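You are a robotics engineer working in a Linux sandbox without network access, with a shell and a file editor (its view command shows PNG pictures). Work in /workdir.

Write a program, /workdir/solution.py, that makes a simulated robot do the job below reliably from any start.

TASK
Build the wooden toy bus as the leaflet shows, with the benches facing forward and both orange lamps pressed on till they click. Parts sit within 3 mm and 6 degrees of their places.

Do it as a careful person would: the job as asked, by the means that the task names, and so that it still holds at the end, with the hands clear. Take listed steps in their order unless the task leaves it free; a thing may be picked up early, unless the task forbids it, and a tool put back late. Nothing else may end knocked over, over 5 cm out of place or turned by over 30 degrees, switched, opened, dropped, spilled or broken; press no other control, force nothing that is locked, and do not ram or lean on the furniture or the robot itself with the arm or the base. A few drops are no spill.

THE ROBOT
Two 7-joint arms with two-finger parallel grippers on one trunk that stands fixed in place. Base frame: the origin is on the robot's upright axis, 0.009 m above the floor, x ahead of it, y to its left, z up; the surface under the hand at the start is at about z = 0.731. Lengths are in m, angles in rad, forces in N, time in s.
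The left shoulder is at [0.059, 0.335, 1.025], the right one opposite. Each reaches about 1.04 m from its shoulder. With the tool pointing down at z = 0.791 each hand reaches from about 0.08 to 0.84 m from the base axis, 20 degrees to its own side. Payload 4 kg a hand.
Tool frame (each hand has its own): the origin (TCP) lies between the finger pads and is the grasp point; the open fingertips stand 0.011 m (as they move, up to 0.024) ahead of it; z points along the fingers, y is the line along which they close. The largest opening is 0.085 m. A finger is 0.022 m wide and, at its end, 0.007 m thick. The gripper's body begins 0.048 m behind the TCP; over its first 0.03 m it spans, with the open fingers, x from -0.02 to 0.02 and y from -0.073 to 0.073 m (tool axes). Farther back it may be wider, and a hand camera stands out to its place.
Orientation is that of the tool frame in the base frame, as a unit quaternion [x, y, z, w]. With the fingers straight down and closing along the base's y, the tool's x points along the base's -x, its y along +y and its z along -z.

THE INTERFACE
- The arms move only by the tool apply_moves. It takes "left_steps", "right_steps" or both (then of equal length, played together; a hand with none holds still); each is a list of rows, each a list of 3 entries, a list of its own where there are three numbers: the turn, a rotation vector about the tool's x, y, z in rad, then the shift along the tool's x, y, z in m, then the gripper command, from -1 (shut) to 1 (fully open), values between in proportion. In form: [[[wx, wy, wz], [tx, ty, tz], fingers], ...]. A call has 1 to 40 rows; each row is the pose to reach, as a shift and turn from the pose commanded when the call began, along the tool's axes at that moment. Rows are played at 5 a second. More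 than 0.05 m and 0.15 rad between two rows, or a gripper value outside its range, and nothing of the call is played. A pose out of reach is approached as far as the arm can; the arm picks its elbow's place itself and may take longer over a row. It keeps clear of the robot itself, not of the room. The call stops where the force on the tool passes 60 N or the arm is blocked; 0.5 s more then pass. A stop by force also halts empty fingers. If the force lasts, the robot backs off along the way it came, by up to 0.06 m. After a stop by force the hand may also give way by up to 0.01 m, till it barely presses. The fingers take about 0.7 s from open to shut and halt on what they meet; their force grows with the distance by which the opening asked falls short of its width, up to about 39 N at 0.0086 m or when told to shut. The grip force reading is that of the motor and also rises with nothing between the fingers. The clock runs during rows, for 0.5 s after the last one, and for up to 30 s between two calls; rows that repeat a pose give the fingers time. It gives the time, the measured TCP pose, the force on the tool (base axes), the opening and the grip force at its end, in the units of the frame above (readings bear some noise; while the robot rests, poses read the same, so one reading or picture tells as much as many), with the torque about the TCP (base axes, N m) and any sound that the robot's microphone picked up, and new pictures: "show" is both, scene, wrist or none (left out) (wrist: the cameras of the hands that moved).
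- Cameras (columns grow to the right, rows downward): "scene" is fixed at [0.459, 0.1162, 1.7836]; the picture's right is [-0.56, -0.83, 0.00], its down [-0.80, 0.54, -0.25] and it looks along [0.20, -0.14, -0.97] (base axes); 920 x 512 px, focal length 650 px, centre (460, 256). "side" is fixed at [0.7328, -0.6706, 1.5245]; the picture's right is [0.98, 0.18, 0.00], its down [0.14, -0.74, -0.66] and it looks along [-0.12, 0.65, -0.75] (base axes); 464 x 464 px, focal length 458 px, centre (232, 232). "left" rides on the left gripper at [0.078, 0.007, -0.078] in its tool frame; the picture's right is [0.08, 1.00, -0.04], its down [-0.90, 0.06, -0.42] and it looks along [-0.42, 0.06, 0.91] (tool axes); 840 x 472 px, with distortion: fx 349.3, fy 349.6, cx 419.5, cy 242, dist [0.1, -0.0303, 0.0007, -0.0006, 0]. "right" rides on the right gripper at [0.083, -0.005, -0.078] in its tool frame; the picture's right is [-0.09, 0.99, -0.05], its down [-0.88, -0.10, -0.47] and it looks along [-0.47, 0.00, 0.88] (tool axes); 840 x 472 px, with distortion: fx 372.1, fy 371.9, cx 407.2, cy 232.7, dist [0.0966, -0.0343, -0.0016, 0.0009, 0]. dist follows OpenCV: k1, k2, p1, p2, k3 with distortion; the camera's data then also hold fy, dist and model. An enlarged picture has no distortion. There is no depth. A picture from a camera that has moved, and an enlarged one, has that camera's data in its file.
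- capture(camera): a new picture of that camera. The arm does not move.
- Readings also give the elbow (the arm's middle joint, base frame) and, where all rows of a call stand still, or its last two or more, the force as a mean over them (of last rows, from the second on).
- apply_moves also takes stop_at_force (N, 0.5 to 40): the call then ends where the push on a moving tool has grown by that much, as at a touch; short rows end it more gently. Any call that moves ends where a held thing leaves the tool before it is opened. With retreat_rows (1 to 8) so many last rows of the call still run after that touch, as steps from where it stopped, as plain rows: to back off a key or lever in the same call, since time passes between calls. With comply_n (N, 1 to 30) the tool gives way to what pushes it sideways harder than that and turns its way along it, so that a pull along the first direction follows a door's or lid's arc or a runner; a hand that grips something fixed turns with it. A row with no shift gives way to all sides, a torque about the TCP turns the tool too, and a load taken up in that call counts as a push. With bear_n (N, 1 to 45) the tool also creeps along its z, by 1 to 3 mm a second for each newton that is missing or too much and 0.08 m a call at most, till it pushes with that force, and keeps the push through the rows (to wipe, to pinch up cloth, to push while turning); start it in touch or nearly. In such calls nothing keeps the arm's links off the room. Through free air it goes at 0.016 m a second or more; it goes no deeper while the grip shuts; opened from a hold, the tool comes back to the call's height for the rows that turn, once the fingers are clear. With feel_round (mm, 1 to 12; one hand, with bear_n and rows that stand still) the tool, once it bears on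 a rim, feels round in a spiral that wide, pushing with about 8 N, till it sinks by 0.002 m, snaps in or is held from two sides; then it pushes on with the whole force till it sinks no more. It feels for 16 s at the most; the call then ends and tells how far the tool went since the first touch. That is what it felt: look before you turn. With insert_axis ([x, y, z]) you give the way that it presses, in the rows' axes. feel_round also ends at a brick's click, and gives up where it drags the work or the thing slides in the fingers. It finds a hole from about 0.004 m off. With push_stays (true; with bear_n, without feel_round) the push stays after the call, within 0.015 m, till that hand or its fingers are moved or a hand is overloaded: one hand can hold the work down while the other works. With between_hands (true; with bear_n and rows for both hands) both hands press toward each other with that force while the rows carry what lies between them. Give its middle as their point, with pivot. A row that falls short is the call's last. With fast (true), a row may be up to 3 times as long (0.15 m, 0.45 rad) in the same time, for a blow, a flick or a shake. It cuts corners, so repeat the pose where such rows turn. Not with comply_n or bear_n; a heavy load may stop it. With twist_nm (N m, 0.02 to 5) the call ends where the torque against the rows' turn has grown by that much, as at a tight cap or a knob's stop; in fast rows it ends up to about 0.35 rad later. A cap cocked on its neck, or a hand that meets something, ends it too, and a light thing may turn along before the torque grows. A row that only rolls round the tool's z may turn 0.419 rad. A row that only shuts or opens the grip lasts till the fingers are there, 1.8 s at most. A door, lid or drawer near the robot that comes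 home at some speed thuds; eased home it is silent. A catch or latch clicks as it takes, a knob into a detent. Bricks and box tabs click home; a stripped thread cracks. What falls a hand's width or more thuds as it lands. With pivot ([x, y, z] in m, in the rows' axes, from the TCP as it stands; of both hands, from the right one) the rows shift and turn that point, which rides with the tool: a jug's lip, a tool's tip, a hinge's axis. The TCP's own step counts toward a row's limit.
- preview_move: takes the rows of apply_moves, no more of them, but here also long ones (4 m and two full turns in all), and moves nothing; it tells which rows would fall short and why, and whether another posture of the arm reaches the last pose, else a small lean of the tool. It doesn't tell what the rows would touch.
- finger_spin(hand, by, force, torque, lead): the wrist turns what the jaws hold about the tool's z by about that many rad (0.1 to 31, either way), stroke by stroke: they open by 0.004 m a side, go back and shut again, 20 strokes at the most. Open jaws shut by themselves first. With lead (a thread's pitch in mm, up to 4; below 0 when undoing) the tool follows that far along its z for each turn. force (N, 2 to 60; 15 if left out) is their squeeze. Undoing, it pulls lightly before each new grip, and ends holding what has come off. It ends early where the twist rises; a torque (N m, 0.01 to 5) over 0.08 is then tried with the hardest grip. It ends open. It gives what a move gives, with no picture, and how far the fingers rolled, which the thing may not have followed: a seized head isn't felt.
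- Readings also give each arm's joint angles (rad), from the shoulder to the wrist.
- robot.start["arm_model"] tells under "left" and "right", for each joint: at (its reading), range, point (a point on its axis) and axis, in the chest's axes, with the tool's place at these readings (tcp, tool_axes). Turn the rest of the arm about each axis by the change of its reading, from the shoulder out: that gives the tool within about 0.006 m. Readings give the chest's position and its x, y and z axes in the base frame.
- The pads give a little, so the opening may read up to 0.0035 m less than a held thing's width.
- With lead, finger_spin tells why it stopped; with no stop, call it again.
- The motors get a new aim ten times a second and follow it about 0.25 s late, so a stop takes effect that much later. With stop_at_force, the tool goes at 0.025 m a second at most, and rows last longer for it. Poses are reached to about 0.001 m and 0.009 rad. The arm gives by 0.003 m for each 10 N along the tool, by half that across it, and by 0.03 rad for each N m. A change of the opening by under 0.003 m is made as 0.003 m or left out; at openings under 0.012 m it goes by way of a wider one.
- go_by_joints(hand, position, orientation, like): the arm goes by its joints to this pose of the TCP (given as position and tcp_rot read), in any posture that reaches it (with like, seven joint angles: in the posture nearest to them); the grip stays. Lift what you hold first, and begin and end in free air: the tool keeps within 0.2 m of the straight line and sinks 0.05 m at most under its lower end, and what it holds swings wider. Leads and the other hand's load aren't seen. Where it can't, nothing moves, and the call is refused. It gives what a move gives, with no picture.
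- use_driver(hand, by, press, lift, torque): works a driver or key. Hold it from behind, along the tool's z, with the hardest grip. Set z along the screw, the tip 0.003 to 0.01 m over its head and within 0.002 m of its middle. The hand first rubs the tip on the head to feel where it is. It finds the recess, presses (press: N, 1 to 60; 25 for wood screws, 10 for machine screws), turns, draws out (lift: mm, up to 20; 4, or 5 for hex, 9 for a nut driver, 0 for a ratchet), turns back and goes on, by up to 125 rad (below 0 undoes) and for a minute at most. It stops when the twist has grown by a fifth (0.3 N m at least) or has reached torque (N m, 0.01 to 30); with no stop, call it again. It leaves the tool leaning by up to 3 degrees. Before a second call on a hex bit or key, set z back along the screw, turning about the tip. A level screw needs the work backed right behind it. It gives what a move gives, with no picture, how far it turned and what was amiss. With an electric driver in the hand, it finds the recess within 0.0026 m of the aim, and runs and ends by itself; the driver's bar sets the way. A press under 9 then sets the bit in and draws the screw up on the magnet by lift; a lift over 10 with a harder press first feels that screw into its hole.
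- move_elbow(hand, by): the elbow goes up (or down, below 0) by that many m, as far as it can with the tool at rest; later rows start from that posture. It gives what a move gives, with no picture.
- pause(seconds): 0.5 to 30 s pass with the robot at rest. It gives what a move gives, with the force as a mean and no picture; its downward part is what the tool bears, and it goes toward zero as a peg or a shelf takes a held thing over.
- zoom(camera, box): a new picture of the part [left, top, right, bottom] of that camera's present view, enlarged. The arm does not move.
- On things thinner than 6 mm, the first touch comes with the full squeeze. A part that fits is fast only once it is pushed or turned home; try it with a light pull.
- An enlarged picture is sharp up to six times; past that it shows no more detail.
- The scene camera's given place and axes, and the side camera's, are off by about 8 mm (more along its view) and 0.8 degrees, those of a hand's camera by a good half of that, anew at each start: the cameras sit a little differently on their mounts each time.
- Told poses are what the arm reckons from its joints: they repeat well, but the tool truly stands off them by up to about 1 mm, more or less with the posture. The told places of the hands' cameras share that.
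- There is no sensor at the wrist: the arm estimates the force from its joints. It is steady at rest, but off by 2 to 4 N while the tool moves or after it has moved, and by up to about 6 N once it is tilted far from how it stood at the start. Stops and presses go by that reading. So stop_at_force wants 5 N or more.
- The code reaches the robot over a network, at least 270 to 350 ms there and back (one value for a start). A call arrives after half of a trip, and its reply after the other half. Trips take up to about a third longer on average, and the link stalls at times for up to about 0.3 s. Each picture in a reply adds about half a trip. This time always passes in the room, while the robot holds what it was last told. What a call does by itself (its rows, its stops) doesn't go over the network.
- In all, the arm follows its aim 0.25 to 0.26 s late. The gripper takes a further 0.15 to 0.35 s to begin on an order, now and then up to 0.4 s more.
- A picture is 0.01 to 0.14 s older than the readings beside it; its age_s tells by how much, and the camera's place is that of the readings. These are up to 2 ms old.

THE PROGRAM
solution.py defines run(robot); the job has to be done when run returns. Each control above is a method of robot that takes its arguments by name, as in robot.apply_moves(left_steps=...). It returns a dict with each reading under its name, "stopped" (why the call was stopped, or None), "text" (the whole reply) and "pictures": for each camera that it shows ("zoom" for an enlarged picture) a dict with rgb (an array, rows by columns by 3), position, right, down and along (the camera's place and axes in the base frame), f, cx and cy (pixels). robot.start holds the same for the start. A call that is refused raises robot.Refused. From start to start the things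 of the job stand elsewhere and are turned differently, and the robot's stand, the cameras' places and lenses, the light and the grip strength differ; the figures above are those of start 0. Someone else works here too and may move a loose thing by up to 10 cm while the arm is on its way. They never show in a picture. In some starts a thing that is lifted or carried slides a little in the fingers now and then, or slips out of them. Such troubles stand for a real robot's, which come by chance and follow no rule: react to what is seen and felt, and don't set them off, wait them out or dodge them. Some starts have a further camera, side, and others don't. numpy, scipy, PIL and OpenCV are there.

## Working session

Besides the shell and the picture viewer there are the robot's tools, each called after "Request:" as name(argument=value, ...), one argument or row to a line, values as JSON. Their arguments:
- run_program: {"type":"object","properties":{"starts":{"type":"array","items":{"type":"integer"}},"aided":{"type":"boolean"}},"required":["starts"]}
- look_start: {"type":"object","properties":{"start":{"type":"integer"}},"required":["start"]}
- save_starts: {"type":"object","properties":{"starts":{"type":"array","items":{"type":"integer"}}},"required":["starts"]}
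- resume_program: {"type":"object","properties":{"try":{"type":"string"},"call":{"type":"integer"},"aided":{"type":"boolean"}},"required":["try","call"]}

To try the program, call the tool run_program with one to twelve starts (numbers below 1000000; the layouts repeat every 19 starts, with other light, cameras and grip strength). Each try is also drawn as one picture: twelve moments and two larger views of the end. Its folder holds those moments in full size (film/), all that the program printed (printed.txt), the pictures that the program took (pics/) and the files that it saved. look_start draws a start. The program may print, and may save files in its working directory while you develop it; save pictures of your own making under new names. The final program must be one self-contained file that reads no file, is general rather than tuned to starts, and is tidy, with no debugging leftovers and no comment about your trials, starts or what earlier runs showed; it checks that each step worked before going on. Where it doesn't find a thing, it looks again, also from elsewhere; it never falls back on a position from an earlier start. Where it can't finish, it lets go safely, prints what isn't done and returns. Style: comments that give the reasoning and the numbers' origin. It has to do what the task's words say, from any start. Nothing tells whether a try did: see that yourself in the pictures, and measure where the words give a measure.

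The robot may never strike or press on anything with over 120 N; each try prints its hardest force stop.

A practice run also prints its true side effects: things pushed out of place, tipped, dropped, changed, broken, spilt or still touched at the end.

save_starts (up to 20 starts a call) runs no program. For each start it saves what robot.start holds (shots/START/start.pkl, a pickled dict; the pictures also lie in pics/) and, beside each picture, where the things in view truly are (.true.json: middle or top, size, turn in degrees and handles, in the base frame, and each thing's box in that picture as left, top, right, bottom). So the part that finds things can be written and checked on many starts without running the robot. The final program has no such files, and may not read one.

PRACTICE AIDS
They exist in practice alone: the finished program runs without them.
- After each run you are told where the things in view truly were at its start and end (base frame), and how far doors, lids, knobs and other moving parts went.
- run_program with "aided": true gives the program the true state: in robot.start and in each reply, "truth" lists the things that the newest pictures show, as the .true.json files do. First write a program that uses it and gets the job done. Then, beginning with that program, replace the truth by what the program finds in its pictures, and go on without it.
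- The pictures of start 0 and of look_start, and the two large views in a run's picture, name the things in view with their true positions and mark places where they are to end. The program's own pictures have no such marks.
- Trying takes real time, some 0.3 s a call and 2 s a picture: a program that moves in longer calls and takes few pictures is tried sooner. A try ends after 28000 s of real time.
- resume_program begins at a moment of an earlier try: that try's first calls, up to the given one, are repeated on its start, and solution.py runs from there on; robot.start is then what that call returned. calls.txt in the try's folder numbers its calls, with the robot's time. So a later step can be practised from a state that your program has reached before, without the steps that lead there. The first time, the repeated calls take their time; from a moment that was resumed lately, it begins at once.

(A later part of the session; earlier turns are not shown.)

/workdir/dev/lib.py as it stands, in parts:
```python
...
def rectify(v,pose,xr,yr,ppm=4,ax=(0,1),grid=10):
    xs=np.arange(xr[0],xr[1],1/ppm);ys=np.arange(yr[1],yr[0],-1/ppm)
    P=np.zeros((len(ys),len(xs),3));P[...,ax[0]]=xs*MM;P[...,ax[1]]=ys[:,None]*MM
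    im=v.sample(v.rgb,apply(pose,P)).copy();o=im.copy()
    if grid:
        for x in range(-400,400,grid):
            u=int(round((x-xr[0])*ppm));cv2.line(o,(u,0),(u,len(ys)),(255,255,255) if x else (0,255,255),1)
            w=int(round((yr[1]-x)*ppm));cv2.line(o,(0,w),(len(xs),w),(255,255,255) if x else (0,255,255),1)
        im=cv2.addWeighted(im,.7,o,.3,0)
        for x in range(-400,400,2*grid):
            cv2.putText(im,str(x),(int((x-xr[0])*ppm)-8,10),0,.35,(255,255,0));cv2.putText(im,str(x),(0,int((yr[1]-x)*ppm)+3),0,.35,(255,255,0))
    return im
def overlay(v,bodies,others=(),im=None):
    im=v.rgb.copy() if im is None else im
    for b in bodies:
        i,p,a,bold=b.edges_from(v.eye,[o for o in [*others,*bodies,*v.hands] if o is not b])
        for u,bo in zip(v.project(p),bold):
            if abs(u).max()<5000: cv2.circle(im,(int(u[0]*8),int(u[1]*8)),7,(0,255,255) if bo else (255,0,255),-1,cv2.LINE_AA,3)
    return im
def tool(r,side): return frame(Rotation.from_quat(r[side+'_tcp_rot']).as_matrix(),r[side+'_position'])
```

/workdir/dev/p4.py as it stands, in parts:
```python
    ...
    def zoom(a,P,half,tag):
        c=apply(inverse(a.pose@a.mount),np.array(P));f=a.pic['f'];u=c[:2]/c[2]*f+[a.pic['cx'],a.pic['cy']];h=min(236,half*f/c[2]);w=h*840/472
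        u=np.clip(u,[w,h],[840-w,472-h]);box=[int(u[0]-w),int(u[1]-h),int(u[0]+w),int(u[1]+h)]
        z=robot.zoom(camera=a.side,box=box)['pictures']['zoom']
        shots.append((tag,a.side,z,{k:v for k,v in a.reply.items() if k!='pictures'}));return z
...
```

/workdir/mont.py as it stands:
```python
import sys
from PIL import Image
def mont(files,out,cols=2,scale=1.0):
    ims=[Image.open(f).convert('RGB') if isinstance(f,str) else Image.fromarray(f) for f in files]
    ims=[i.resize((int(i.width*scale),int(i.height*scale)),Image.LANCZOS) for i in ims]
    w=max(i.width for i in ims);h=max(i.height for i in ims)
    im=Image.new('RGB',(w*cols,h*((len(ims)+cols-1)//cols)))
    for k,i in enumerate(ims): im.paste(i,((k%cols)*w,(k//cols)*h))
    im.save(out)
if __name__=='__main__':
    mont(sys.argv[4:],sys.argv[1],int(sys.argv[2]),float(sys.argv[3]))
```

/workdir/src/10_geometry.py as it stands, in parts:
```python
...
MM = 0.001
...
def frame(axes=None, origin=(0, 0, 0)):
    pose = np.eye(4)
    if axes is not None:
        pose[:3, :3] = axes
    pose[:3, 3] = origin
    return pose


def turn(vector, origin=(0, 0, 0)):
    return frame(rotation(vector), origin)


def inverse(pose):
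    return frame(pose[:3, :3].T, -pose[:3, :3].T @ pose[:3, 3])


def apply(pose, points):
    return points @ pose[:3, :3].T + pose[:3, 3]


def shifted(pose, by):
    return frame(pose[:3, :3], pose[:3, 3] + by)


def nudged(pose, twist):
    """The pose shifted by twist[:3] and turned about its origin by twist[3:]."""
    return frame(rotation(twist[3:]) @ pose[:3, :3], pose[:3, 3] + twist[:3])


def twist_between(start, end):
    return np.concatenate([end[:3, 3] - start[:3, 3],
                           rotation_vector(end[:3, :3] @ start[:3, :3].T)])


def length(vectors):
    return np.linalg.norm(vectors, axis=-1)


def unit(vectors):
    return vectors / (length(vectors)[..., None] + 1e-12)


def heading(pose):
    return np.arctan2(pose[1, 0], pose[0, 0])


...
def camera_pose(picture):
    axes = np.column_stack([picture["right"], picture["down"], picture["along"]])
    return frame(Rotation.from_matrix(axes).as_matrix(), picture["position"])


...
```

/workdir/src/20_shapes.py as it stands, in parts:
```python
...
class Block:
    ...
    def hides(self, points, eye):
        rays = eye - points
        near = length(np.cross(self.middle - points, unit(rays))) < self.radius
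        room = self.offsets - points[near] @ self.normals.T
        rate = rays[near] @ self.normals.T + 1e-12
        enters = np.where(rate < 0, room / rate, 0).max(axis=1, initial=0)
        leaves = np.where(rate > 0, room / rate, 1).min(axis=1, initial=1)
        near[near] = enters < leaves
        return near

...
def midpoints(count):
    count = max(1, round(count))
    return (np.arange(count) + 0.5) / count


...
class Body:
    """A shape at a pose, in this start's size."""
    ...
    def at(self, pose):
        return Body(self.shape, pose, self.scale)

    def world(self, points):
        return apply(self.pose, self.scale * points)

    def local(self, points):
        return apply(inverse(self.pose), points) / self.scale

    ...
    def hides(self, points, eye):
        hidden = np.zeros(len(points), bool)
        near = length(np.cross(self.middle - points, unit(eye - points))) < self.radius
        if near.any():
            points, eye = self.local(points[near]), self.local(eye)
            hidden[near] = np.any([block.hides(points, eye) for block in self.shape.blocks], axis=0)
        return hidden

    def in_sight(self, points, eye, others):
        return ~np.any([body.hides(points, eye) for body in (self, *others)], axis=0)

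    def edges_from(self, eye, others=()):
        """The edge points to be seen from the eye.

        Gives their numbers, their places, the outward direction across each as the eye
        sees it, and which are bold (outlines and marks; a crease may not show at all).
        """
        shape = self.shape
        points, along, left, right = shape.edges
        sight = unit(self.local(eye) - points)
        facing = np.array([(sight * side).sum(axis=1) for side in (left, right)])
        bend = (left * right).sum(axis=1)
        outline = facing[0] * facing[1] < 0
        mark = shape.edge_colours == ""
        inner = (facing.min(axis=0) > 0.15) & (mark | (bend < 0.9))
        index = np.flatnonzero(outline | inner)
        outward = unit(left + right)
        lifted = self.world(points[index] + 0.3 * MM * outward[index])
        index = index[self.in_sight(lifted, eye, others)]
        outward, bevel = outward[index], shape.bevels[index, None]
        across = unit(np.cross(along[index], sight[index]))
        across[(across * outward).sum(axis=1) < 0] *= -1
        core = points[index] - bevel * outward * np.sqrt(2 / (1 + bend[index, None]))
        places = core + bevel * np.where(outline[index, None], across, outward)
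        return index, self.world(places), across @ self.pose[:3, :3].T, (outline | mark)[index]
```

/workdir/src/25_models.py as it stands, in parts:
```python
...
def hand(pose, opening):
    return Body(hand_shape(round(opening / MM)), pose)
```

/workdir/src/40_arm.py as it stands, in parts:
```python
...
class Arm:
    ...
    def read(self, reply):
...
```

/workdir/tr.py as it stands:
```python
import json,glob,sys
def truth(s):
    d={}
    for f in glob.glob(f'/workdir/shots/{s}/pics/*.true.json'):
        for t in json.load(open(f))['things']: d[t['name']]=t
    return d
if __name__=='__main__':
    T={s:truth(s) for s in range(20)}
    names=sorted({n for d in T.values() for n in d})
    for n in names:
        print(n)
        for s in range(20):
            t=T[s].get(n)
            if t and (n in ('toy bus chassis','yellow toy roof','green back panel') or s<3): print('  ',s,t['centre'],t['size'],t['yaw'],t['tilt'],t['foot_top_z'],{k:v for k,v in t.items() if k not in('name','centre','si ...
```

```bash
cd /workdir
python3 - <<'E'
p='/workdir/src/10_geometry.py';s=open(p).read()
s=s.replace('''def twist_between(start, end):''','''def about(centre, twist):
    """The motion that turns by twist[3:] about a point and shifts by twist[:3]."""
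    return turn(twist[3:], centre + twist[:3]) @ frame(origin=-centre)


def twist_between(start, end):''')
open(p,'w').write(s)
p='/workdir/src/20_shapes.py';s=open(p).read()
s=s.replace('''        return ~np.any([body.hides(points, eye) for body in (self, *others)], axis=0)
''','''        return ~np.any([body.hides(points, eye) for body in {self, *others}], axis=0)

    def may_hide(self, body, eye):
        towards, mine = body.middle - eye, self.middle - eye
        nearest = towards * np.clip(mine @ towards / (towards @ towards), 0, 1)
        return length(mine - nearest) < self.radius + body.radius

    def skin_from(self, eye, others=()):
        """Up to 300 points of the surface to be seen from the eye, and their colours."""
        shape = self.shape
        facing = (unit(self.local(eye) - shape.skin) * shape.skin_normals).sum(axis=1)
        index = np.flatnonzero(facing > 0.3)
        index = index[(midpoints(min(300, len(index))) * len(index)).astype(int)]
        points = self.world(shape.skin[index] + 0.3 * MM * shape.skin_normals[index])
        seen = self.in_sight(points, eye, others)
        return points[seen], shape.skin_colours[index[seen]]
''')
s+='''

def moved(bodies, motion):
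    return [body.at(motion @ body.pose) for body in bodies]
'''
open(p,'w').write(s)
E
cat > src/30_vision.py <<'E'
# ---------------------------------------------------------------------------
# Seeing: colours tell roughly where a thing is, its edges tell exactly.
# ---------------------------------------------------------------------------

# Hue and its tolerance in degrees, then the ranges of saturation and of brightness.
# They are wide, because glare pales the paint and the hand shades it.
PAINTS = {
    "red": (0, 16, 0.35, 1, 0.15, 1),
    "orange": (25, 13, 0.55, 1, 0.3, 1),
    "yellow": (48, 13, 0.5, 1, 0.3, 1),
    "green": (130, 28, 0.38, 1, 0.1, 1),
    "blue": (220, 25, 0.3, 1, 0.1, 1),
    "brown": (25, 22, 0.3, 1, 0.1, 0.6),
    "straw": (42, 20, 0.25, 0.65, 0.3, 1),
    "wood": (42, 20, 0.25, 0.65, 0.3, 1),
    "silver": (0, 360, 0, 0.12, 0.3, 1),
    "white": (0, 360, 0, 0.15, 0.45, 1),
    "black": (0, 360, 0, 1, 0, 0.25),
}
TABLE_GREEN = np.array([125, 148, 120])  # Each camera is balanced to show the table so.


class View:
    """A picture without distortion, its camera's pose, and the bodies that blind it."""

    def __init__(self, rgb, pose, focal, centre, blinds=()):
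        self.rgb, self.pose, self.focal, self.centre = rgb, pose, focal, centre
        self.blinds = list(blinds)
        self.size = np.array(rgb.shape[1::-1])
        self.layers = {}

    @property
    def eye(self):
        return self.pose[:3, 3]

    def project(self, points):
        seen = (points - self.eye) @ self.pose[:3, :3]
        return self.centre + self.focal * seen[..., :2] / np.maximum(seen[..., 2:], 1e-3)

    def on_level(self, pixels, z):
        rays = np.insert((pixels - self.centre) / self.focal, 2, 1, axis=-1) @ self.pose[:3, :3].T
        return self.eye + rays * (z - self.eye[2]) / np.minimum(rays[..., 2:], -1e-3)

    def shows(self, points):
        pixels = self.project(points)
        return ((pixels >= 3) & (pixels < self.size - 3)).all(axis=-1)

    def grain(self, point):
        """The size of a pixel at that point."""
        return length(point - self.eye) / self.focal

    def sample(self, image, points):
        pixels = self.project(points).astype(np.float32)
        if not pixels.size:
            return np.zeros(pixels.shape[:-1] + image.shape[2:])
        values = cv2.remap(image, pixels.reshape(len(pixels), -1, 2), None, cv2.INTER_LINEAR,
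                           borderMode=cv2.BORDER_REPLICATE)
        return values.reshape(pixels.shape[:-1] + image.shape[2:])

    def lab(self, blur=1):
        level = int(np.clip(round(np.log2(blur)), 0, 3))
        if level not in self.layers:
            lab = cv2.cvtColor(self.rgb, cv2.COLOR_RGB2Lab)
            self.layers[level] = cv2.GaussianBlur(lab, (0, 0), 0.7 * 2 ** level)
        return self.layers[level]

    def paint(self, colour):
        """How much each pixel looks like that paint, from 0 to 1."""
        if colour not in self.layers:
            hue, tolerance, pale, rich, dark, bright = PAINTS[colour]
            h, s, v = cv2.split(cv2.cvtColor(cv2.blur(self.rgb, (3, 3)), cv2.COLOR_RGB2HSV))
            misses = ((np.abs((h - hue + 180) % 360 - 180) - tolerance) / 8 + 0.5,
                      np.maximum(pale - s, s - rich) / 0.08, np.maximum(dark - v, v - bright) / 0.15)
            self.layers[colour] = np.prod(np.clip(1 - np.array(misses), 0, 1), axis=0)
        return self.layers[colour]

    def close_up(self, point, cell, cells):
        """The view turned to the point, with square pixels of the size cell there."""
        along = unit(point - self.eye)
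        right = unit(np.cross(self.pose[:3, 1], along))
        pose = frame(np.column_stack([right, np.cross(along, right), along]), self.eye)
        steps = cell * np.arange(-cells, cells + 1)
        grid = point + steps[:, None] * right + steps[:, None, None] * pose[:3, 1]
        smooth = cv2.blur(self.rgb, (int(cell / self.grain(point)) | 1,) * 2)
        return View(self.sample(smooth, grid), pose, length(point - self.eye) / cell,
                    np.array([cells, cells]))

    def screens(self, body, others):
        return [other for other in (*others, *self.blinds) if other.may_hide(body, self.eye)]

    def edges(self, body, others):
        points, across, weights = body.edges_from(self.eye, self.screens(body, others))
        inside = self.shows(points)
        return points[inside], across[inside], weights[inside]

    def skin(self, body, others):
        points, colours = body.skin_from(self.eye, self.screens(body, others))
        inside = self.shows(points)
        return points[inside], colours[inside]

    def edge_offsets(self, points, across, reach):
        """How far across each edge point the picture has its edge, and how clear that is."""
        if not len(points):
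            return np.zeros(0), np.zeros(0)
        grain = self.grain(points.mean(axis=0))
        step = max(0.7 * grain, reach / 8)
        count = max(3, round(reach / step))
        offsets = step * np.arange(-count - 2, count + 3)
        lines = points[:, None] + offsets[:, None] * across[:, None]
        profile = self.sample(self.lab(step / grain), lines)
        contrast = length(profile[:, 2:] - profile[:, :-2])
        before, here, after = contrast[:, :-2], contrast[:, 1:-1], contrast[:, 2:]
        # A parabola through each peak places it between the samples.
        offsets = offsets[2:-2] + step * (after - before) / np.maximum(
            2 * (2 * here - before - after), 1e-6)
        # The cameras' grain stays under 2 units of Lab.
        strength = ((here > before) & (here >= after) & (here > 2)) * here / (here + 8)
        best = np.arange(len(points)), np.argmax(
            strength * np.exp(-(offsets / (count * step)) ** 2), axis=1)
        return offsets[best] * (strength[best] > 0), strength[best]


def robust_step(rates, offsets, weights, state, reach):
    """A Gauss-Newton step that discounts stray edges.

    The unknowns count in their own standard deviations, and state is where they stand.
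    An edge point is trusted to 1 mm only, as its neighbours share its error.
    """
    step = np.zeros(len(state))
    for tolerance in reach * np.array([1, 0.5, 0.3, 0.25, 0.25, 0.25]):
        trust = weights / (1 + ((offsets - rates @ step) / tolerance) ** 2) / MM ** 2
        step = np.linalg.solve(rates.T @ (rates * trust[:, None]) + np.eye(len(state)),
                               rates.T @ (trust * offsets) - state)
    return step


def fit(bodies, views, others, freedom, reach):
    """Move the bodies as one till their edges lie on those of the pictures.

    The columns of freedom are the twists that they may make, one standard deviation each.
    """
    state = np.zeros(6)
    centre = bodies[0].middle
    while reach > 0.7 * MM:
        rows = []
        for view, body in itertools.product(views, bodies):
            points, across, weights = view.edges(body, [*others, *bodies])
            offsets, strength = view.edge_offsets(points, across, reach)
            rows.append((np.hstack([across, np.cross(points - centre, across)]) @ freedom,
                         offsets, weights * strength))
        step = robust_step(*map(np.concatenate, zip(*rows)), state, reach)
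        state += step
        bodies = moved(bodies, about(centre, freedom @ step))
        reach *= 0.7
    return bodies


def agreement(bodies, views, others):
    """How well the pictures bear the bodies out, from 0 to 1, by edges and by colour."""
    found = sought = 0.0
    likeness = [np.zeros(3)]
    for view, body in itertools.product(views, bodies):
        points, across, weights = view.edges(body, [*others, *bodies])
        tolerance = max(0.7 * MM, 0.9 * view.grain(body.middle))
        offsets, strength = view.edge_offsets(points, across, 2.5 * tolerance)
        found += weights @ (np.minimum(2.5 * strength, 1) * np.exp(-(offsets / tolerance) ** 2))
        sought += weights.sum()
        points, colours = view.skin(body, [*others, *bodies])
        likeness += [view.sample(view.paint(colour), points[colours == colour])
                     for colour in set(colours)]
    # A few points count for little: a thing that is all but hidden is not borne out.
    return found / (sought + 3) * min(1.0, 0.25 + np.concatenate(likeness).mean())


def search(bodies, view, others, reach, angles):
    """Slide and turn the bodies on their level; gives (score, bodies) for each angle."""
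    centre, radius = bodies[0].middle, bodies[0].radius
    cell = max(radius / 22, 0.8 * MM)
    span = int(reach / cell) + 1
    cells = int(max(length(body.middle - centre) + body.radius for body in bodies) / cell) + span + 4
    patch = view.close_up(centre, cell, cells)
    # One layer for the edges of each of eight directions, and one for each paint.
    down, right = np.gradient(patch.lab(), axis=(0, 1))
    slopes = np.array([length(np.cos(a) * right + np.sin(a) * down) for a in np.pi * np.arange(8) / 8])
    steepest = slopes.max(axis=0) + 1e-6
    colours = sorted({colour for body in bodies for colour in body.shape.skin_colours})
    layers = np.array([*((slopes / steepest) ** 6 * steepest / (steepest + 4)),
                       *map(patch.paint, colours)], np.float32)
    windows = np.lib.stride_tricks.sliding_window_view(layers, (2 * span + 1,) * 2, axis=(1, 2))

    def total(layer, points, weights):
        column, row = np.clip(np.round(patch.project(points)).astype(int) - span, 0, 2 * (cells - span)).T
        return np.tensordot(weights / (weights.sum() + 5), windows[layer, row, column], 1)

    results = []
    for angle in angles:
        trial = moved(bodies, about(centre, np.array([0, 0, 0, 0, 0, angle])))
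        points, across, weights = map(np.concatenate, zip(*(
            view.edges(body, [*others, *trial]) for body in trial)))
        skin, paints = map(np.concatenate, zip(*(view.skin(body, [*others, *trial]) for body in trial)))
        normal = patch.project(points + MM * across) - patch.project(points)
        direction = np.round(np.arctan2(normal[:, 1], normal[:, 0]) * 8 / np.pi).astype(int) % 8
        score = total(direction, points, weights) + 0.4 * total(
            8 + np.searchsorted(colours, paints), skin, np.ones(len(skin)))
        row, column = np.unravel_index(score.argmax(), score.shape)
        place = patch.on_level(patch.centre + (column - span, row - span), centre[2])
        results.append((score.max(), moved(trial, frame(origin=place - centre))))
    return results


def blobs(view, body, covered, count):
    """The likeliest places of the body's middle, by its main colour alone."""
    likeness = view.paint(body.shape.blocks[0].colour).copy()
    size = 0.4 * body.radius / view.grain(view.on_level(view.size / 2, body.middle[2]))
    # Green and silver are near the table's own colour: what stands out from it counts too.
    lab = view.lab(2)
    table = cv2.medianBlur(np.uint8(lab + (0, 128, 128)), min(255, int(8 * size) | 1))
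    likeness = (0.15 + likeness) * np.minimum(length(lab + (0, 128, 128) - table) / 12, 1)
    likeness += view.paint(body.shape.blocks[0].colour) * (body.radius > 0.08)
    for other in covered:
        for block in other.shape.blocks:
            outline = np.clip(view.project(other.world(block.corners)), -5000, 5000)
            cv2.fillConvexPoly(likeness, cv2.convexHull(outline.astype(np.int32)), 0)
    shrink = max(1.0, size / 2)
    small = cv2.resize(likeness, None, fx=1 / shrink, fy=1 / shrink, interpolation=cv2.INTER_AREA)
    heap = (ndimage.gaussian_filter(small, size / shrink)
            - 0.8 * ndimage.gaussian_filter(small, 2.5 * size / shrink))
    rows, columns = np.nonzero((heap == ndimage.maximum_filter(heap, 5)) & (heap > 0.01))
    order = np.argsort(-heap[rows, columns])[:count]
    return view.on_level((np.column_stack([columns, rows])[order] + 0.5) * shrink - 0.5, body.middle[2])


E
python3 - <<'E'
p='/workdir/src/20_shapes.py';s=open(p).read()
s=s.replace('''        Gives their numbers, their places, the outward direction across each as the eye
        sees it, and which are bold (outlines and marks; a crease may not show at all).''','''        Gives their places, the outward direction across each as the eye sees it, and their
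        weights: outlines and marks count most, as a crease may not show at all.''')
s=s.replace('''        return index, self.world(places), across @ self.pose[:3, :3].T, (outline | mark)[index]''','''        return self.world(places), across @ self.pose[:3, :3].T, np.where(outline | mark, 1, 0.3)[index]''')
open(p,'w').write(s)
p='/workdir/dev/lib.py';s=open(p).read()
s=s.replace("i,p,a,bold=b.edges_from(v.eye,[o for o in [*others,*bodies,*v.hands] if o is not b])","p,a,bold=v.edges(b,[*others,*bodies]);bold=bold>.5")
s=s.replace("im=v.rgb.copy() if im is None else im","im=u8(v.rgb) if im is None else im").replace("im=v.sample(v.rgb,apply(pose,P)).copy()","im=u8(v.sample(v.rgb,apply(pose,P)))")
s+='''
def u8(x): return np.uint8(np.clip(x*255,0,255))
def mkview(p,mount=np.eye(4),gain=None):
    im=p['rgb'].reshape(-1,3)[::7].astype(float);g=(im[:,1]>im[:,0]*1.02)&(im[:,1]>im[:,2])
    if gain is None: gain=TABLE_GREEN/np.median(im[g],0);gain/=gain.mean()
    return View(np.clip(p['rgb']*gain/255,0,1).astype(np.float32),camera_pose(p)@mount,p['f'],np.array([p['cx'],p['cy']])-.5)
TN={'chassis':'toy bus chassis','bonnet':'blue toy bonnet','back panel':'green back panel','windscreen':'white windscreen frame','ladder':'orange toy ladder','grille':'silver toy grille','sign':'red roof sign','roof':'yellow toy roof','drum':'red toy drum','trunk':'brown toy trunk','bale':'toy coffee bale','churn':'silver toy churn',**{c+' bench':c+' toy bench' for c in('red','green','blue','yellow')}}
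'''
open(p,'w').write(s)
E
cat > dev/v2.py <<'E'
from lib import *
import time
LEVEL=np.diag([.01,.01,.0005,.005,.005,.2]);LOOSE=np.diag([.01,.01,.02,.01,.01,.2])
for s in map(int,sys.argv[1:]):
    sh,T=pickle.load(open(f'runs/006_start{s}/shots.pkl','rb'));T={**truth(s%19),**T}
    V=[mkview(t[2]) for t in sh[:5]];k=T['toy bus chassis']['size'][0]/.286;z=T['yellow toy roof']['foot_top_z'][0]
    found={};t0=time.time();out=[]
    for n,shape,pose in [('chassis',CHASSIS,frame(origin=[0,0,z+k*DECK_HEIGHT])),('rack',RACK,frame(origin=[0,0,z]))]+[(n,SHAPES[n],frame(origin=[0,0,z])) for n in ['roof','red bench','yellow bench','blue bench','bonnet','drum','trunk','bale','green bench','churn']]+[(n,SHAPES['lamp'],turn(np.pi/2*Y,[0,0,z+.008*k])) for n in('lamp1','lamp2')]:
        b=Body(shape,pose,k);res=[];oth=list(found.values())
        for p in blobs(V[0],b,oth,2 if b.radius>.08 else 4):
            c=b.at(shifted(b.pose,p-b.middle));v=max(V,key=lambda v:(v.shows(c.middle+c.radius*1.2*np.array([X,-X,Y,-Y])).all(),v.focal if v.shows(c.middle) else 0,))
            r=max(search([c],v,oth,.6*c.radius,np.arange(48)*np.pi/24),key=lambda r:r[0]);best=[]
            for a in(0,np.pi):
                f=fit(moved(r[1],about(r[1][0].middle,np.r_[0,0,0,0,0,a])),[v],oth,LOOSE if b.radius>.08 else LEVEL,max(.004,c.radius/12));best.append((agreement(f,[v],oth),f[0],r[0]))
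            best.sort(key=lambda r:-r[0]);res.append((*best[0],best[1][0]))
        w=max(res,key=lambda r:r[0]);found[n]=w[1]
        e=length(w[1].middle-T[TN[n]]['centre'])*1e3 if TN.get(n) in T else -1
        out.append(f"{n}:"+'/'.join(f'{r[0]:.2f}'[1:] for r in res)+f"(flip{w[3]:.2f})"+(f" ERR{e:.0f}" if e>45 else ''))
    print(s,round(time.time()-t0),' '.join(out))
    mont([overlay(V[0],list(found.values()))],f'pics/o{s}.png',1,1)
E
python3 dev/v2.py 95 96 97 98 99 & python3 dev/v2.py 100 101 102 103 104; wait
```

```text
95 12 chassis:.71/.09(flip0.43) rack:.79/.45(flip0.79) roof:.91/.07(flip0.77) red bench:.76/.23/.18/.17(flip0.44) yellow bench:.73/.42/.12/.36(flip0.42) blue bench:.33/.88/.13/.19(flip0.73) bonnet:.73/.14/.13/.14(flip0.73) drum:.23/.25/.28/.15(flip0.28) ERR559 trunk:.36/.35/.46/.39(flip0.46) ERR381 bale:.66/.45/.33/.34(flip0.66) green bench:.18/.21/.10/.14(flip0.09) ERR432 churn:.31/.78/.24/.19(flip0.78) lamp1:.59/.73/.31/.37(flip0.61) lamp2:.59/.31/.37/.33(flip0.53)
96 9 chassis:.79/.11(flip0.48) rack:.42/.38(flip0.42) roof:.81/.07(flip0.69) ERR46 red bench:.85/.33/.26/.26(flip0.42) yellow bench:.80/.55/.14/.10(flip0.50) blue bench:.38/.73/.22/.17(flip0.48) ERR47 bonnet:.93/.23/.30/.25(flip0.93) drum:.34/.38/.21/.30(flip0.38) ERR726 trunk:.91/.55/.43/.42(flip0.91) bale:.75/.37/.35/.32(flip0.75) green bench:.85/.15/.08/.11(flip0.43) churn:.76/.28/.25/.26(flip0.76) lamp1:.86/.83/.64/.47(flip0.61) lamp2:.83/.64/.47/.48(flip0.64)
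97 10 chassis:.79/.10(flip0.52) rack:.69/.26(flip0.68) roof:.79/.15(flip0.70) red bench:.63/.24/.38/.18(flip0.31) yellow bench:.79/.51/.20/.17(flip0.44) blue bench:.80/.41/.17/.15(flip0.51) bonnet:.65/.15/.16/.17(flip0.65) drum:.34/.26/.21/.26(flip0.34) ERR586 trunk:.32/.36/.31/.32(flip0.36) ERR578 bale:.69/.44/.34/.31(flip0.69) green bench:.85/.34/.07/.14(flip0.52) churn:.34/.78/.26/.26(flip0.78) lamp1:.82/.79/.47/.45(flip0.63) lamp2:.79/.47/.45/.47(flip0.67)
98 10 chassis:.66/.07(flip0.43) rack:.77/.59(flip0.77) roof:.31/.93(flip0.87) red bench:.87/.29/.29/.24(flip0.58) yellow bench:.88/.52/.39/.37(flip0.47) blue bench:.50/.80/.25/.13(flip0.60) bonnet:.96/.16/.18/.18(flip0.96) drum:.23/.29/.24/.33(flip0.33) ERR458 trunk:.48/.52/.90/.46(flip0.90) bale:.81/.47/.45/.41(flip0.81) green bench:.87/.23/.29/.12(flip0.59) churn:.40/.27/.44/.76(flip0.76) lamp1:.75/.85/.55/.48(flip0.66) lamp2:.75/.55/.48/.59(flip0.59)
99 9 chassis:.72/.06(flip0.41) rack:.70/.18(flip0.70) roof:.87/.06(flip0.76) red bench:.76/.34/.27/.28(flip0.41) yellow bench:.58/.33/.38/.14(flip0.32) blue bench:.29/.75/.16/.13(flip0.38) bonnet:.55/.14/.13/.12(flip0.55) drum:.31/.26/.42/.29(flip0.42) ERR556 trunk:.42/.44/.39/.40(flip0.44) ERR440 bale:.68/.38/.34/.35(flip0.68) green bench:.70/.22/.22/.12(flip0.43) churn:.74/.33/.23/.24(flip0.74) lamp1:.62/.69/.47/.45(flip0.54) lamp2:.62/.47/.45/.47(flip0.46)
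100 10 chassis:.73/.09(flip0.42) rack:.67/.63(flip0.67) roof:.83/.10(flip0.73) red bench:.36/.17/.64/.10(flip0.32) yellow bench:.82/.36/.17/.16(flip0.42) blue bench:.27/.82/.31/.14(flip0.35) bonnet:.89/.37/.15/.17(flip0.89) drum:.18/.19/.22/.31(flip0.31) ERR368 trunk:.37/.38/.48/.42(flip0.48) ERR432 bale:.76/.41/.45/.38(flip0.76) green bench:.42/.13/.17/.10(flip0.28) churn:.37/.69/.20/.57(flip0.69) ERR752 lamp1:.73/.76/.28/.54(flip0.58) lamp2:.73/.28/.54/.37(flip0.61)
101 11 chassis:.82/.10(flip0.54) rack:.72/.25(flip0.72) roof:.89/.04(flip0.77) red bench:.81/.47/.32/.27(flip0.69) yellow bench:.31/.54/.17/.14(flip0.45) blue bench:.29/.82/.16/.15(flip0.73) bonnet:.77/.14/.15/.19(flip0.77) drum:.30/.24/.22/.37(flip0.37) ERR638 trunk:.46/.46/.83/.45(flip0.83) bale:.81/.50/.38/.36(flip0.81) green bench:.82/.16/.10/.16(flip0.49) churn:.76/.39/.38/.26(flip0.76) lamp1:.75/.71/.65/.64(flip0.60) lamp2:.71/.65/.64/.52(flip0.64)
102 10 chassis:.71/.05(flip0.38) rack:.72/.29(flip0.72) roof:.87/.07(flip0.73) red bench:.76/.26/.18/.20(flip0.49) yellow bench:.78/.19/.08/.11(flip0.42) blue bench:.30/.91/.11/.13(flip0.63) bonnet:.67/.11/.13/.15(flip0.67) drum:.28/.29/.20/.33(flip0.33) ERR471 trunk:.74/.38/.35/.38(flip0.74) bale:.82/.36/.24/.21(flip0.82) green bench:.33/.16/.20/.05(flip0.30) churn:.32/.74/.26/.22(flip0.74) lamp1:.75/.76/.44/.46(flip0.60) lamp2:.75/.44/.46/.44(flip0.52)
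103 10 chassis:.81/.10(flip0.45) rack:.65/.40(flip0.65) roof:.78/.03(flip0.66) red bench:.81/.32/.25/.28(flip0.48) yellow bench:.22/.10/.30/.11(flip0.29) blue bench:.27/.88/.16/.14(flip0.65) bonnet:.82/.13/.17/.11(flip0.82) drum:.43/.31/.19/.29(flip0.43) ERR588 trunk:.49/.54/.92/.31(flip0.92) bale:.79/.31/.34/.33(flip0.79) green bench:.85/.29/.30/.11(flip0.41) churn:.40/.80/.36/.30(flip0.80) lamp1:.70/.84/.50/.56(flip0.66) lamp2:.70/.50/.56/.52(flip0.65)
104 12 chassis:.82/.10(flip0.54) rack:.43/.18(flip0.42) roof:.77/.07(flip0.74) red bench:.74/.29/.21/.28(flip0.35) yellow bench:.76/.35/.09/.15(flip0.61) blue bench:.42/.84/.31/.23(flip0.54) bonnet:.60/.20/.16/.20(flip0.60) drum:.42/.33/.40/.29(flip0.42) ERR618 trunk:.75/.44/.45/.31(flip0.75) bale:.67/.34/.32/.31(flip0.67) green bench:.81/.43/.43/.14(flip0.59) churn:.73/.41/.26/.28(flip0.73) lamp1:.67/.69/.55/.44(flip0.61) lamp2:.67/.55/.44/.45(flip0.61)
```

```bash
cd /workdir && cat > src/35_cameras.py <<'E'
class Camera:
    """A camera, with what has been learnt of its colour cast and of how it truly sits."""

    def __init__(self, robot, name, arm=None):
        self.robot, self.name, self.arm = robot, name, arm
        self.first = robot.start["pictures"][name]
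        self.carried = inverse(self.carrier()) @ camera_pose(self.first)
        self.mount = np.eye(4)
        # The told places are off by about 8 mm and 0.8 degrees, a hand's by a good half of that.
        self.doubt = np.repeat([0.008, 0.014], 3) * (0.6 if arm else 1)
        self.greens = []
        self.view_of(self.first)

    def carrier(self):
        return self.arm.pose if self.arm else np.eye(4)

    def view_of(self, picture):
        pixels = picture["rgb"][::8, ::8].reshape(-1, 3)
        table = pixels[pixels[:, 1] > np.maximum(1.02 * pixels[:, 0], pixels[:, 2])]
        self.greens.append(unit(np.median(np.vstack([table, TABLE_GREEN]), axis=0)))
        gain = unit(TABLE_GREEN) / np.median(self.greens, axis=0)
        return View(np.clip(picture["rgb"] * gain / 255, 0, 1).astype(np.float32),
                    camera_pose(picture) @ self.mount, picture["f"],
                    np.array([picture["cx"], picture["cy"]]) - 0.5,
                    [hand(self.arm.pose, self.arm.width)] if self.arm else [])

    def enlarge(self, low, high):
        box = [int(edge) for edge in (*low, *high)]
        return self.view_of(self.robot.zoom(camera=self.name, box=box)["pictures"]["zoom"])

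    def shoot(self, points=None):
        """An enlarged picture of the points; of the whole field if none are given."""
        size = np.array(self.first["rgb"].shape[1::-1])
        if points is None:
            return self.enlarge((0, 0), size)
        seen = apply(inverse(self.carrier() @ self.carried @ self.mount), points)
        pixels = np.clip(self.first["f"] * seen[:, :2] / np.maximum(seen[:, 2:], 0.01)
                         + (self.first["cx"], self.first["cy"]), 0, size)
        half = size / 2 * np.clip(1.15 * (np.ptp(pixels, axis=0) / size).max(), 0.25, 1)
        middle = np.clip((pixels.min(axis=0) + pixels.max(axis=0)) / 2, half, size - half)
        return self.enlarge(middle - half, middle + half)


def calibrate(sightings):
    """Find the chassis' pose and size and the cameras' mounts, all at once.

    A sighting is a camera, its view and the chassis as found in that view alone.
    """
    cameras = list(dict.fromkeys(camera for camera, _, _ in sightings))
    chassis = sightings[-1][2]
    told = [view.pose @ inverse(camera.mount) for camera, view, _ in sightings]
    # Each view has a slack of its own, as the tool stands up to 1 mm off its told pose.
    # At first that takes up all by which the view disagrees with the last.
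    slack = np.array([twist_between(view.pose, chassis.pose @ inverse(found.pose) @ view.pose)
                      for _, view, found in sightings])
    doubt = np.concatenate([[0.02, 0.02, 0.02, 0.002, 0.002, 0.1, 0.05],
                            *(camera.doubt for camera in cameras),
                            np.tile(np.repeat([0.4 * MM, 0.001], 3), len(sightings))])
    first_slack = 7 + 6 * len(cameras)
    total = np.concatenate([np.zeros(first_slack), slack.ravel()])
    for reach in MM * np.array([6, 6, 5, 4, 3, 2, 1.5, 1, 1, 1]):
        body = Body(CHASSIS, nudged(chassis.pose, total[:6]), chassis.scale + total[6])
        for camera, twist in zip(cameras, total[7:first_slack].reshape(-1, 6)):
            camera.mount = turn(twist[3:], twist[:3])
        rows = []
        for i, (camera, view, _) in enumerate(sightings):
            mount, own = 7 + 6 * cameras.index(camera), first_slack + 6 * i
            view.pose = nudged(told[i] @ camera.mount, total[own:own + 6])
            points, across, weights = view.edges(body, [])
            offsets, strength = view.edge_offsets(points, across, reach)
            arms = points - body.pose[:3, 3]
            rates = np.zeros((len(points), len(doubt)))
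            rates[:, :7] = np.column_stack([across, np.cross(arms, across), (arms * across).sum(axis=1)])
            rates[:, own:own + 6] = -np.hstack([across, np.cross(points - view.eye, across)])
            rates[:, mount:mount + 6] = rates[:, own:own + 6] @ np.kron(np.eye(2), view.pose[:3, :3])
            rows.append((rates * doubt, offsets, weights * strength))
        total += doubt * robust_step(*map(np.concatenate, zip(*rows)), total / doubt, reach)
    return body


E
cat >> dev/lib.py <<'E'
class FakeCam:
    def __init__(s,n): s.name=n;s.mount=np.eye(4);s.doubt=np.repeat([0.008,0.014],3)*(1 if n=='scene' else .6)
E
cat > dev/v3.py <<'E'
from lib import *
import time
LOOSE=np.diag([.01,.01,.02,.01,.01,.2])
for s in map(int,sys.argv[1:]):
    sh,T=pickle.load(open(f'runs/006_start{s}/shots.pkl','rb'));T={**truth(s%19),**T};t0=time.time()
    cams={n:FakeCam(n) for n in('scene','left','right')};v=mkview(sh[0][2])
    b=Body(CHASSIS,frame(origin=[0,0,.74+.96*DECK_HEIGHT]),.96);p=blobs(v,b,[],1)[0];b=b.at(shifted(b.pose,p-b.middle))
    r=max(search([b],v,[],.08,np.arange(24)*np.pi/24),key=lambda r:r[0])[1]
    c=max([fit(moved(r,about(r[0].middle,np.r_[0,0,0,0,0,a])),[v],[],LOOSE,.013) for a in(0,np.pi)],key=lambda f:agreement(f,[v],[]))[0]
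    k=(v.eye[2]-b.pose[2,3])/(v.eye[2]-c.pose[2,3]);c=Body(CHASSIS,frame(c.pose[:3,:3],v.eye+k*(c.pose[:3,3]-v.eye)),.96*k)
    S=[(cams['scene'],v,c)];ag=[]
    for t in sh:
        if t[0]=='chassis':
            w=mkview(t[2]);w.blinds=[hand(tool(t[3],t[1]),.085)]
            f=fit(max(search([c],w,[],.05,[0]),key=lambda r:r[0])[1],[w],[],LOOSE,.013);S.append((cams[t[1]],w,f[0]));ag.append(agreement(f,[w],[]))
    b=calibrate(S);t=T['toy bus chassis']
    print(s,round(time.time()-t0),np.array(ag),np.array([agreement([b],[x[1]],[]) for x in S]),'k0',round(c.scale,3),round(b.scale,4),round(t['size'][0]/.286,4),'err',(b.pose[:3,3]-[*t['centre'][:2],t['foot_top_z'][0]+.02*b.scale])*1e3,round(np.degrees(heading(b.pose))-t['yaw'],1),'tilt',b.pose[:2,2]*1e3,'table',round((b.pose[2,3]-b.scale*DECK_HEIGHT-T['yellow toy roof']['foot_top_z'][0])*1e3,1))
    print('    ',*[twist_between(np.eye(4),c.mount)*1e3 for c in cams.values()])
    pickle.dump(({n:c.mount for n,c in cams.items()},b.pose,b.scale),open(f'dev/cal{s}.pkl','wb'))
E
python3 dev/v3.py 95 96 97 98 99 > /tmp/a & python3 dev/v3.py 100 101 102 103 104; wait; cat /tmp/a
```

```text
100 3 [0. 0. 0. 0. 0.] [0.73 0.08 0.05 0.11 0.03 0.12] k0 0.946 0.9498 0.9441 err [ 0.07 -8.08  5.01] -0.4 tilt [-0.37 -0.06] table 3.2
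     [ 1.13 -2.31 -5.47  2.15  0.93 -0.23] [ 37.05  20.75  33.45 -45.33  31.91   7.65] [ 30.31  35.23   9.7  -37.52  34.54   2.71]
101 2 [0.8  0.84 0.81 0.   0.  ] [0.82 0.8  0.84 0.8  0.   0.  ] k0 0.923 0.9284 0.9336 err [-1.22  0.17  2.25] 0.2 tilt [-0.86 -1.14] table -0.0
     [ 1.85 -3.42 -5.08  3.84  6.23 17.96] [-1.01 -0.36 -0.82 -0.5   1.96 -0.03] [0. 0. 0. 0. 0. 0.]
102 3 [0.79 0.83 0.82 0.   0.   0.  ] [0.71 0.79 0.38 0.82 0.03 0.05 0.02] k0 1.005 1.0006 0.9965 err [ 3.8  -3.98 -8.4 ] 1.0 tilt [0.07 6.91] table -10.4
     [ -2.39  -2.49   4.86   0.65 -12.78  -8.02] [-1.54  0.45  6.38  1.04 12.42 -6.23] [ 38.39  28.85  -5.89 -52.41  29.32   7.92]
103 2 [0. 0. 0. 0. 0. 0.] [0.81 0.08 0.03 0.22 0.04 0.05 0.09] k0 0.986 0.979 0.9895 err [ 8.3  -5.13 16.37] 0.0 tilt [-5.53 -3.56] table 14.9
     [ 1.11 -5.4  -1.    0.45 -0.26  4.41] [ 35.92  37.1   18.47 -47.62  25.54   7.85] [ 30.55  31.53   7.14 -48.27  37.23  -2.77]
104 2 [0. 0. 0. 0. 0.] [0.83 0.05 0.04 0.04 0.12 0.03] k0 0.93 0.9244 0.9476 err [-2.07 10.16 -4.78] 0.8 tilt [ -1.26 -18.38] table -7.0
     [-0.96 -7.71  6.77 -5.84  3.71 11.51] [ 35.03  34.74  10.14 -40.23  40.21  -2.2 ] [ 32.19  34.01   8.39 -35.    33.52   3.02]
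95 3 [0.78 0.85 0.79 0.   0.   0.  ] [0.71 0.78 0.84 0.78 0.05 0.05 0.03] k0 0.933 0.9516 0.9476 err [ 1.86  1.18 -4.53] 0.0 tilt [ 0.88 -0.91] table -6.4
     [ -0.2   -2.13  -3.73   3.61  -4.18 -13.16] [ -1.19  -3.96   3.83 -10.17   1.27  -2.96] [ 35.43  25.75  12.19 -32.47  33.58  10.01]
96 3 [0.   0.   0.   0.86 0.84 0.86] [0.79 0.03 0.04 0.2  0.08 0.06 0.86] k0 0.967 0.9772 0.951 err [20.55 36.71 -6.67] 1.4 tilt [-5.64 -0.18] table -9.1
     [-4.31 -0.7  -9.68  3.27 -0.49 -5.32] [ 32.97  32.07  22.88 -35.61  35.04   0.93] [  9.61 -32.51  11.31  11.7    4.79  -8.5 ]
97 3 [0. 0. 0. 0. 0. 0.] [0.79 0.07 0.07 0.29 0.06 0.07 0.04] k0 0.98 0.9707 0.9825 err [16.88 -3.11 15.61] 1.0 tilt [-3.95 -9.76] table 13.3
     [ -2.78  -5.65   3.5   -0.29  -1.46 -12.51] [ 41.13  41.37  23.53 -31.84  22.58   1.16] [ 39.52  38.05  11.34 -42.85  31.58  10.5 ]
98 3 [0. 0. 0. 0. 0.] [0.66 0.12 0.03 0.34 0.   0.  ] k0 0.923 0.927 0.9231 err [-1.7   1.35 12.69] -0.8 tilt [ 1.16 -7.22] table 10.4
     [ 0.2  -4.46 -8.82 -1.08 -1.63 11.36] [ 39.94  31.05  29.71 -25.61  21.93   0.91] [0. 0. 0. 0. 0. 0.]
99 3 [0.   0.   0.   0.78 0.85 0.84] [0.72 0.12 0.03 0.21 0.15 0.15 0.84] k0 0.995 0.9986 1.0 err [ 0.27 -2.42 -2.54] -0.5 tilt [-6.2   6.49] table -4.5
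     [-2.04 -3.59 -4.05  9.01  1.55  5.87] [ 48.31  17.1   40.11 -34.67  23.19   6.95] [ -1.36  -0.04   4.43 -14.42  -4.29  11.79]
```

```bash
cd /workdir && python3 - <<'E'
p='/workdir/src/20_shapes.py';s=open(p).read()
s=s.replace("        near[near] = enters < leaves\n","        near[near] = (enters < leaves) & (leaves < 1)  # A camera's own housing hides nothing.\n")
open(p,'w').write(s)
E
python3 dev/v3.py 95 96 97 98 99 > /tmp/a & python3 dev/v3.py 100 101 102 103 104; wait; cat /tmp/a
```

```text
100 3 [0.82 0.85 0.83 0.86 0.88] [0.73 0.82 0.85 0.83 0.85 0.88] k0 0.946 0.9461 0.9441 err [-0.68  0.11  0.38] -0.5 tilt [ 0.53 -2.84] table -1.3
     [-0.72  0.05  0.96 -2.8  -1.61  2.36] [-0.22 -2.97  0.1   0.89  4.39 -6.49] [ 6.65 -1.23  6.64  2.79  5.61 -3.94]
101 3 [0.8  0.84 0.81 0.86 0.85] [0.82 0.8  0.84 0.8  0.85 0.85] k0 0.923 0.9316 0.9336 err [-0.55 -0.07  1.59] 0.3 tilt [ 1.15 -0.25] table -0.8
     [ 0.84 -2.91 -7.98  4.53  6.68 16.43] [-1.53 -0.86 -1.25 -0.84  3.15 -1.26] [ 1.11 -1.03  9.33  2.2   4.   -6.12]
102 3 [0.79 0.83 0.82 0.78 0.83 0.84] [0.71 0.79 0.83 0.81 0.78 0.82 0.84] k0 1.005 0.9958 0.9965 err [-0.74 -0.04  3.3 ] 0.4 tilt [-6.94  1.37] table 1.4
     [ -1.75  -0.35  -2.61   0.98 -13.98   2.83] [ 3.32  3.62 -3.89 -2.24  7.1   3.45] [ 0.74 -2.13 -2.6   5.74 -6.57 -4.02]
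103 3 [0.78 0.81 0.79 0.83 0.81 0.82] [0.81 0.78 0.82 0.78 0.83 0.81 0.82] k0 0.986 0.9873 0.9895 err [-1.77 -0.37  1.41] -0.1 tilt [0.78 1.61] table -0.3
     [-2.62 -4.93  4.3  -5.28 -6.68  6.42] [-2.77  3.85 -3.   -0.67  2.29  1.12] [ 6.13 -0.67  3.89 -2.35 -1.48 -1.93]
104 2 [0.8  0.81 0.87 0.82 0.87] [0.82 0.79 0.81 0.86 0.82 0.86] k0 0.93 0.9429 0.9476 err [-0.75 -0.73  3.5 ] 0.4 tilt [-2.38 -1.49] table 0.9
     [ -1.07  -7.98 -22.08 -12.22   4.87  15.19] [ -5.52  -3.12 -12.83  -4.29   1.57   2.98] [ 0.3  -1.63  7.04  2.54 -1.35 -5.46]
95 4 [0.78 0.85 0.79 0.87 0.86 0.87] [0.71 0.78 0.84 0.78 0.87 0.86 0.87] k0 0.933 0.9489 0.9476 err [ 0.29  1.91 -0.02] -0.2 tilt [-1.15 -2.54] table -1.8
     [-0.04 -1.89 -5.16  2.98 -4.14 -8.6 ] [ -0.01  -1.76   0.61 -10.13  -1.12   1.2 ] [ 5.31 -2.37  0.52  4.07 -1.75 -5.55]
96 4 [0.77 0.82 0.78 0.86 0.84 0.86] [0.79 0.77 0.82 0.78 0.86 0.84 0.86] k0 0.967 0.9581 0.951 err [0.34 0.95 0.44] 0.7 tilt [-2.85 -0.13] table -1.6
     [ 6.06 -3.37 13.21  3.58 20.65  5.23] [ 0.25  1.95 -7.16 -1.46 -2.96 -5.94] [-4.13 -0.71  3.24  0.69 -1.9   0.43]
97 3 [0.81 0.83 0.82 0.86 0.85 0.86] [0.8  0.81 0.83 0.82 0.86 0.85 0.85] k0 0.98 0.9833 0.9825 err [-0.33  0.52  1.82] 0.3 tilt [2.68 0.02] table -0.8
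     [ -9.58  -3.83   1.01 -13.54  -5.67  -0.95] [ 0.25 -6.03 -1.12  1.37 -0.23  4.56] [-3.3   1.74 -5.9   1.56  6.29 -3.45]
98 3 [0.81 0.84 0.83 0.86 0.85] [0.66 0.82 0.83 0.82 0.86 0.85] k0 0.923 0.9254 0.9231 err [-0.7   0.55  1.45] -0.3 tilt [0.72 1.42] table -0.8
     [ 1.39 -4.69  3.86 -4.18 -2.48  3.22] [ -4.96   0.6   -7.3    5.34   8.57 -12.11] [ 1.58 -2.29  9.33  1.94 -2.63 -0.51]
99 3 [0.82 0.86 0.84 0.78 0.85 0.84] [0.72 0.83 0.86 0.84 0.78 0.85 0.84] k0 0.995 0.9958 1.0 err [-0.51  0.23  4.45] 0.4 tilt [-4.55  2.55] table 2.6
     [-1.9  -4.   -7.93  8.75 -1.76 -8.53] [ 1.19  0.42 -2.26 10.32  9.8   2.75] [ 2.35  3.04 -0.25  1.04 -1.81  3.14]
```

```bash
cd /workdir && cat > dev/v1.py <<'E'
from lib import *
for s in range(19):
    T=truth(s);P=np.array([[*T[TN[n]]['centre'][:2],T[TN[n]]['foot_top_z'][0]] for n in ['roof','red bench','yellow bench','blue bench','bonnet','drum','trunk','bale','green bench','churn'] if TN[n] in T])
    c=np.linalg.lstsq(np.c_[P[:,:2],np.ones(len(P))],P[:,2],rcond=None)[0];st=pickle.load(open(f'shots/{s}/start.pkl','rb'))
    print(s,c*1e3,np.ptp(P[:,2]).round(4),st['chest axes'][2],st['chest position'])
print(st.keys());print(st.get('text','')[:1500])
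E
python3 dev/v1.py
```

```text
0 [ -0.   0. 731.] 0.0 [0.0, 0.0, 1.0] [-0.0002, 0.0002, 1.0247]
1 [  0.  -0. 745.] 0.0 [0.0, 0.0, 1.0] [-0.0002, -0.0, 1.0247]
2 [  0.  -0. 734.] 0.0 [0.0, 0.0, 1.0] [-0.0001, -0.0001, 1.0247]
3 [  0.   0. 735.] 0.0 [0.0, 0.0, 1.0] [-0.0001, 0.0001, 1.0249]
4 [ -0.   0. 745.] 0.0 [0.0, 0.0, 1.0] [-0.0, 0.0, 1.025]
5 [  0.  -0. 740.] 0.0 [0.0, 0.0, 1.0] [-0.0, 0.0, 1.0248]
6 [ -0.   0. 742.] 0.0 [0.0, 0.0, 1.0] [0.0, -0.0, 1.0247]
7 [  0.   0. 749.] 0.0 [0.0, 0.0, 1.0] [-0.0001, -0.0, 1.0249]
8 [ -0.  -0. 734.] 0.0 [0.0, 0.0, 1.0] [0.0001, 0.0001, 1.0247]
9 [ -0.   0. 747.] 0.0 [0.0, 0.0, 1.0] [-0.0, 0.0001, 1.0248]
10 [  0.  -0. 734.] 0.0 [0.0, 0.0, 1.0] [0.0001, 0.0001, 1.0249]
11 [  0.   0. 736.] 0.0 [0.0, 0.0, 1.0] [0.0002, -0.0, 1.025]
12 [ -0.   0. 737.] 0.0 [0.0, 0.0, 1.0] [-0.0, -0.0002, 1.0248]
13 [ -0.   0. 733.] 0.0 [0.0, 0.0, 1.0] [-0.0001, -0.0002, 1.0247]
14 [  0.  -0. 735.] 0.0 [0.0, 0.0, 1.0] [-0.0, -0.0001, 1.0249]
15 [  0.19   0.29 747.41] 0.001 [0.0, 0.0, 1.0] [0.0003, -0.0, 1.0249]
16 [  2.09  -0.95 732.2 ] 0.001 [0.0, 0.0, 1.0] [-0.0002, 0.0, 1.025]
17 [  0.  -0. 741.] 0.0 [0.0, 0.0, 1.0] [-0.0, -0.0002, 1.0248]
18 [ -0.   0. 744.] 0.0 [0.0, 0.0, 1.0] [0.0, 0.0002, 1.0249]
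dict_keys(['stopped', 'text', 't', 'left_position', 'left_tcp_rot', 'left_ft_force', 'left_torque', 'left_grip_width', 'left_finger_force', 'left_joint angles', 'left_elbow', 'right_position', 'right_tcp_rot', 'right_ft_force', 'right_torque', 'right_grip_width', 'right_finger_force', 'right_joint angles', 'right_elbow', 'chest position', 'chest axes', 'pictures', 'arm_model'])
t: 0.0
left_position: [0.441, 0.1312, 1.1113]
left_tcp_rot: [0.0, 1.0, 0.0, 0.001]
left_ft_force: [0.0, 0.0, 0.0]
left_torque: [0.0, 0.0, 0.0]
left_grip_width: 0.0851
left_finger_force: 0.1
left_joint angles: [0.098, 0.326, -0.56, 1.307, 0.171, 1.555, 2.506]
left_elbow: [0.192, 0.3229, 1.4239]
right_position: [0.4903, -0.2351, 1.0427]
right_tcp_rot: [0.001, 1.0, 0.001, 0.0]
right_ft_force: [0.0, 0.0, 0.0]
right_torque: [0.0, 0.0, 0.0]
right_grip_width: 0.0851
right_finger_force: 0.0
right_joint angles: [-0.452, 0.538, -1.103, 1.45, 0.48, 1.443, 2.487]
right_elbow: [0.246, -0.43, 1.3889]
chest position: [0.0, 0.0002, 1.0249]
chest axes: [[1.0, -0.0004, 0.0], [0.0004, 1.0, 0.0], [0.0, 0.0, 1.0]]
```

```bash
cd /workdir && cat > dev/v1.py <<'E'
from lib import *
ims=[]
for s in (95,97,101):
    sh,T=pickle.load(open(f'runs/006_start{s}/shots.pkl','rb'));M,_,_=pickle.load(open(f'dev/cal{s}.pkl','rb'))
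    for side in('left','right'):
        t=[t for t in sh if t[0]=='chassis' and t[1]==side][1];v=mkview(t[2],M[side]);v.rgb=v.rgb**.6
        v=View(cv2.resize(v.rgb,None,fx=2,fy=2,interpolation=cv2.INTER_CUBIC),v.pose,v.focal*2,v.centre*2+.5)
        ims.append(overlay(v,[hand(tool(t[3],side),.085)])[560:,200:1400])
mont(ims,'pics/a.png',2,.8)
E
python3 dev/v1.py
```

```text
(no output)
```

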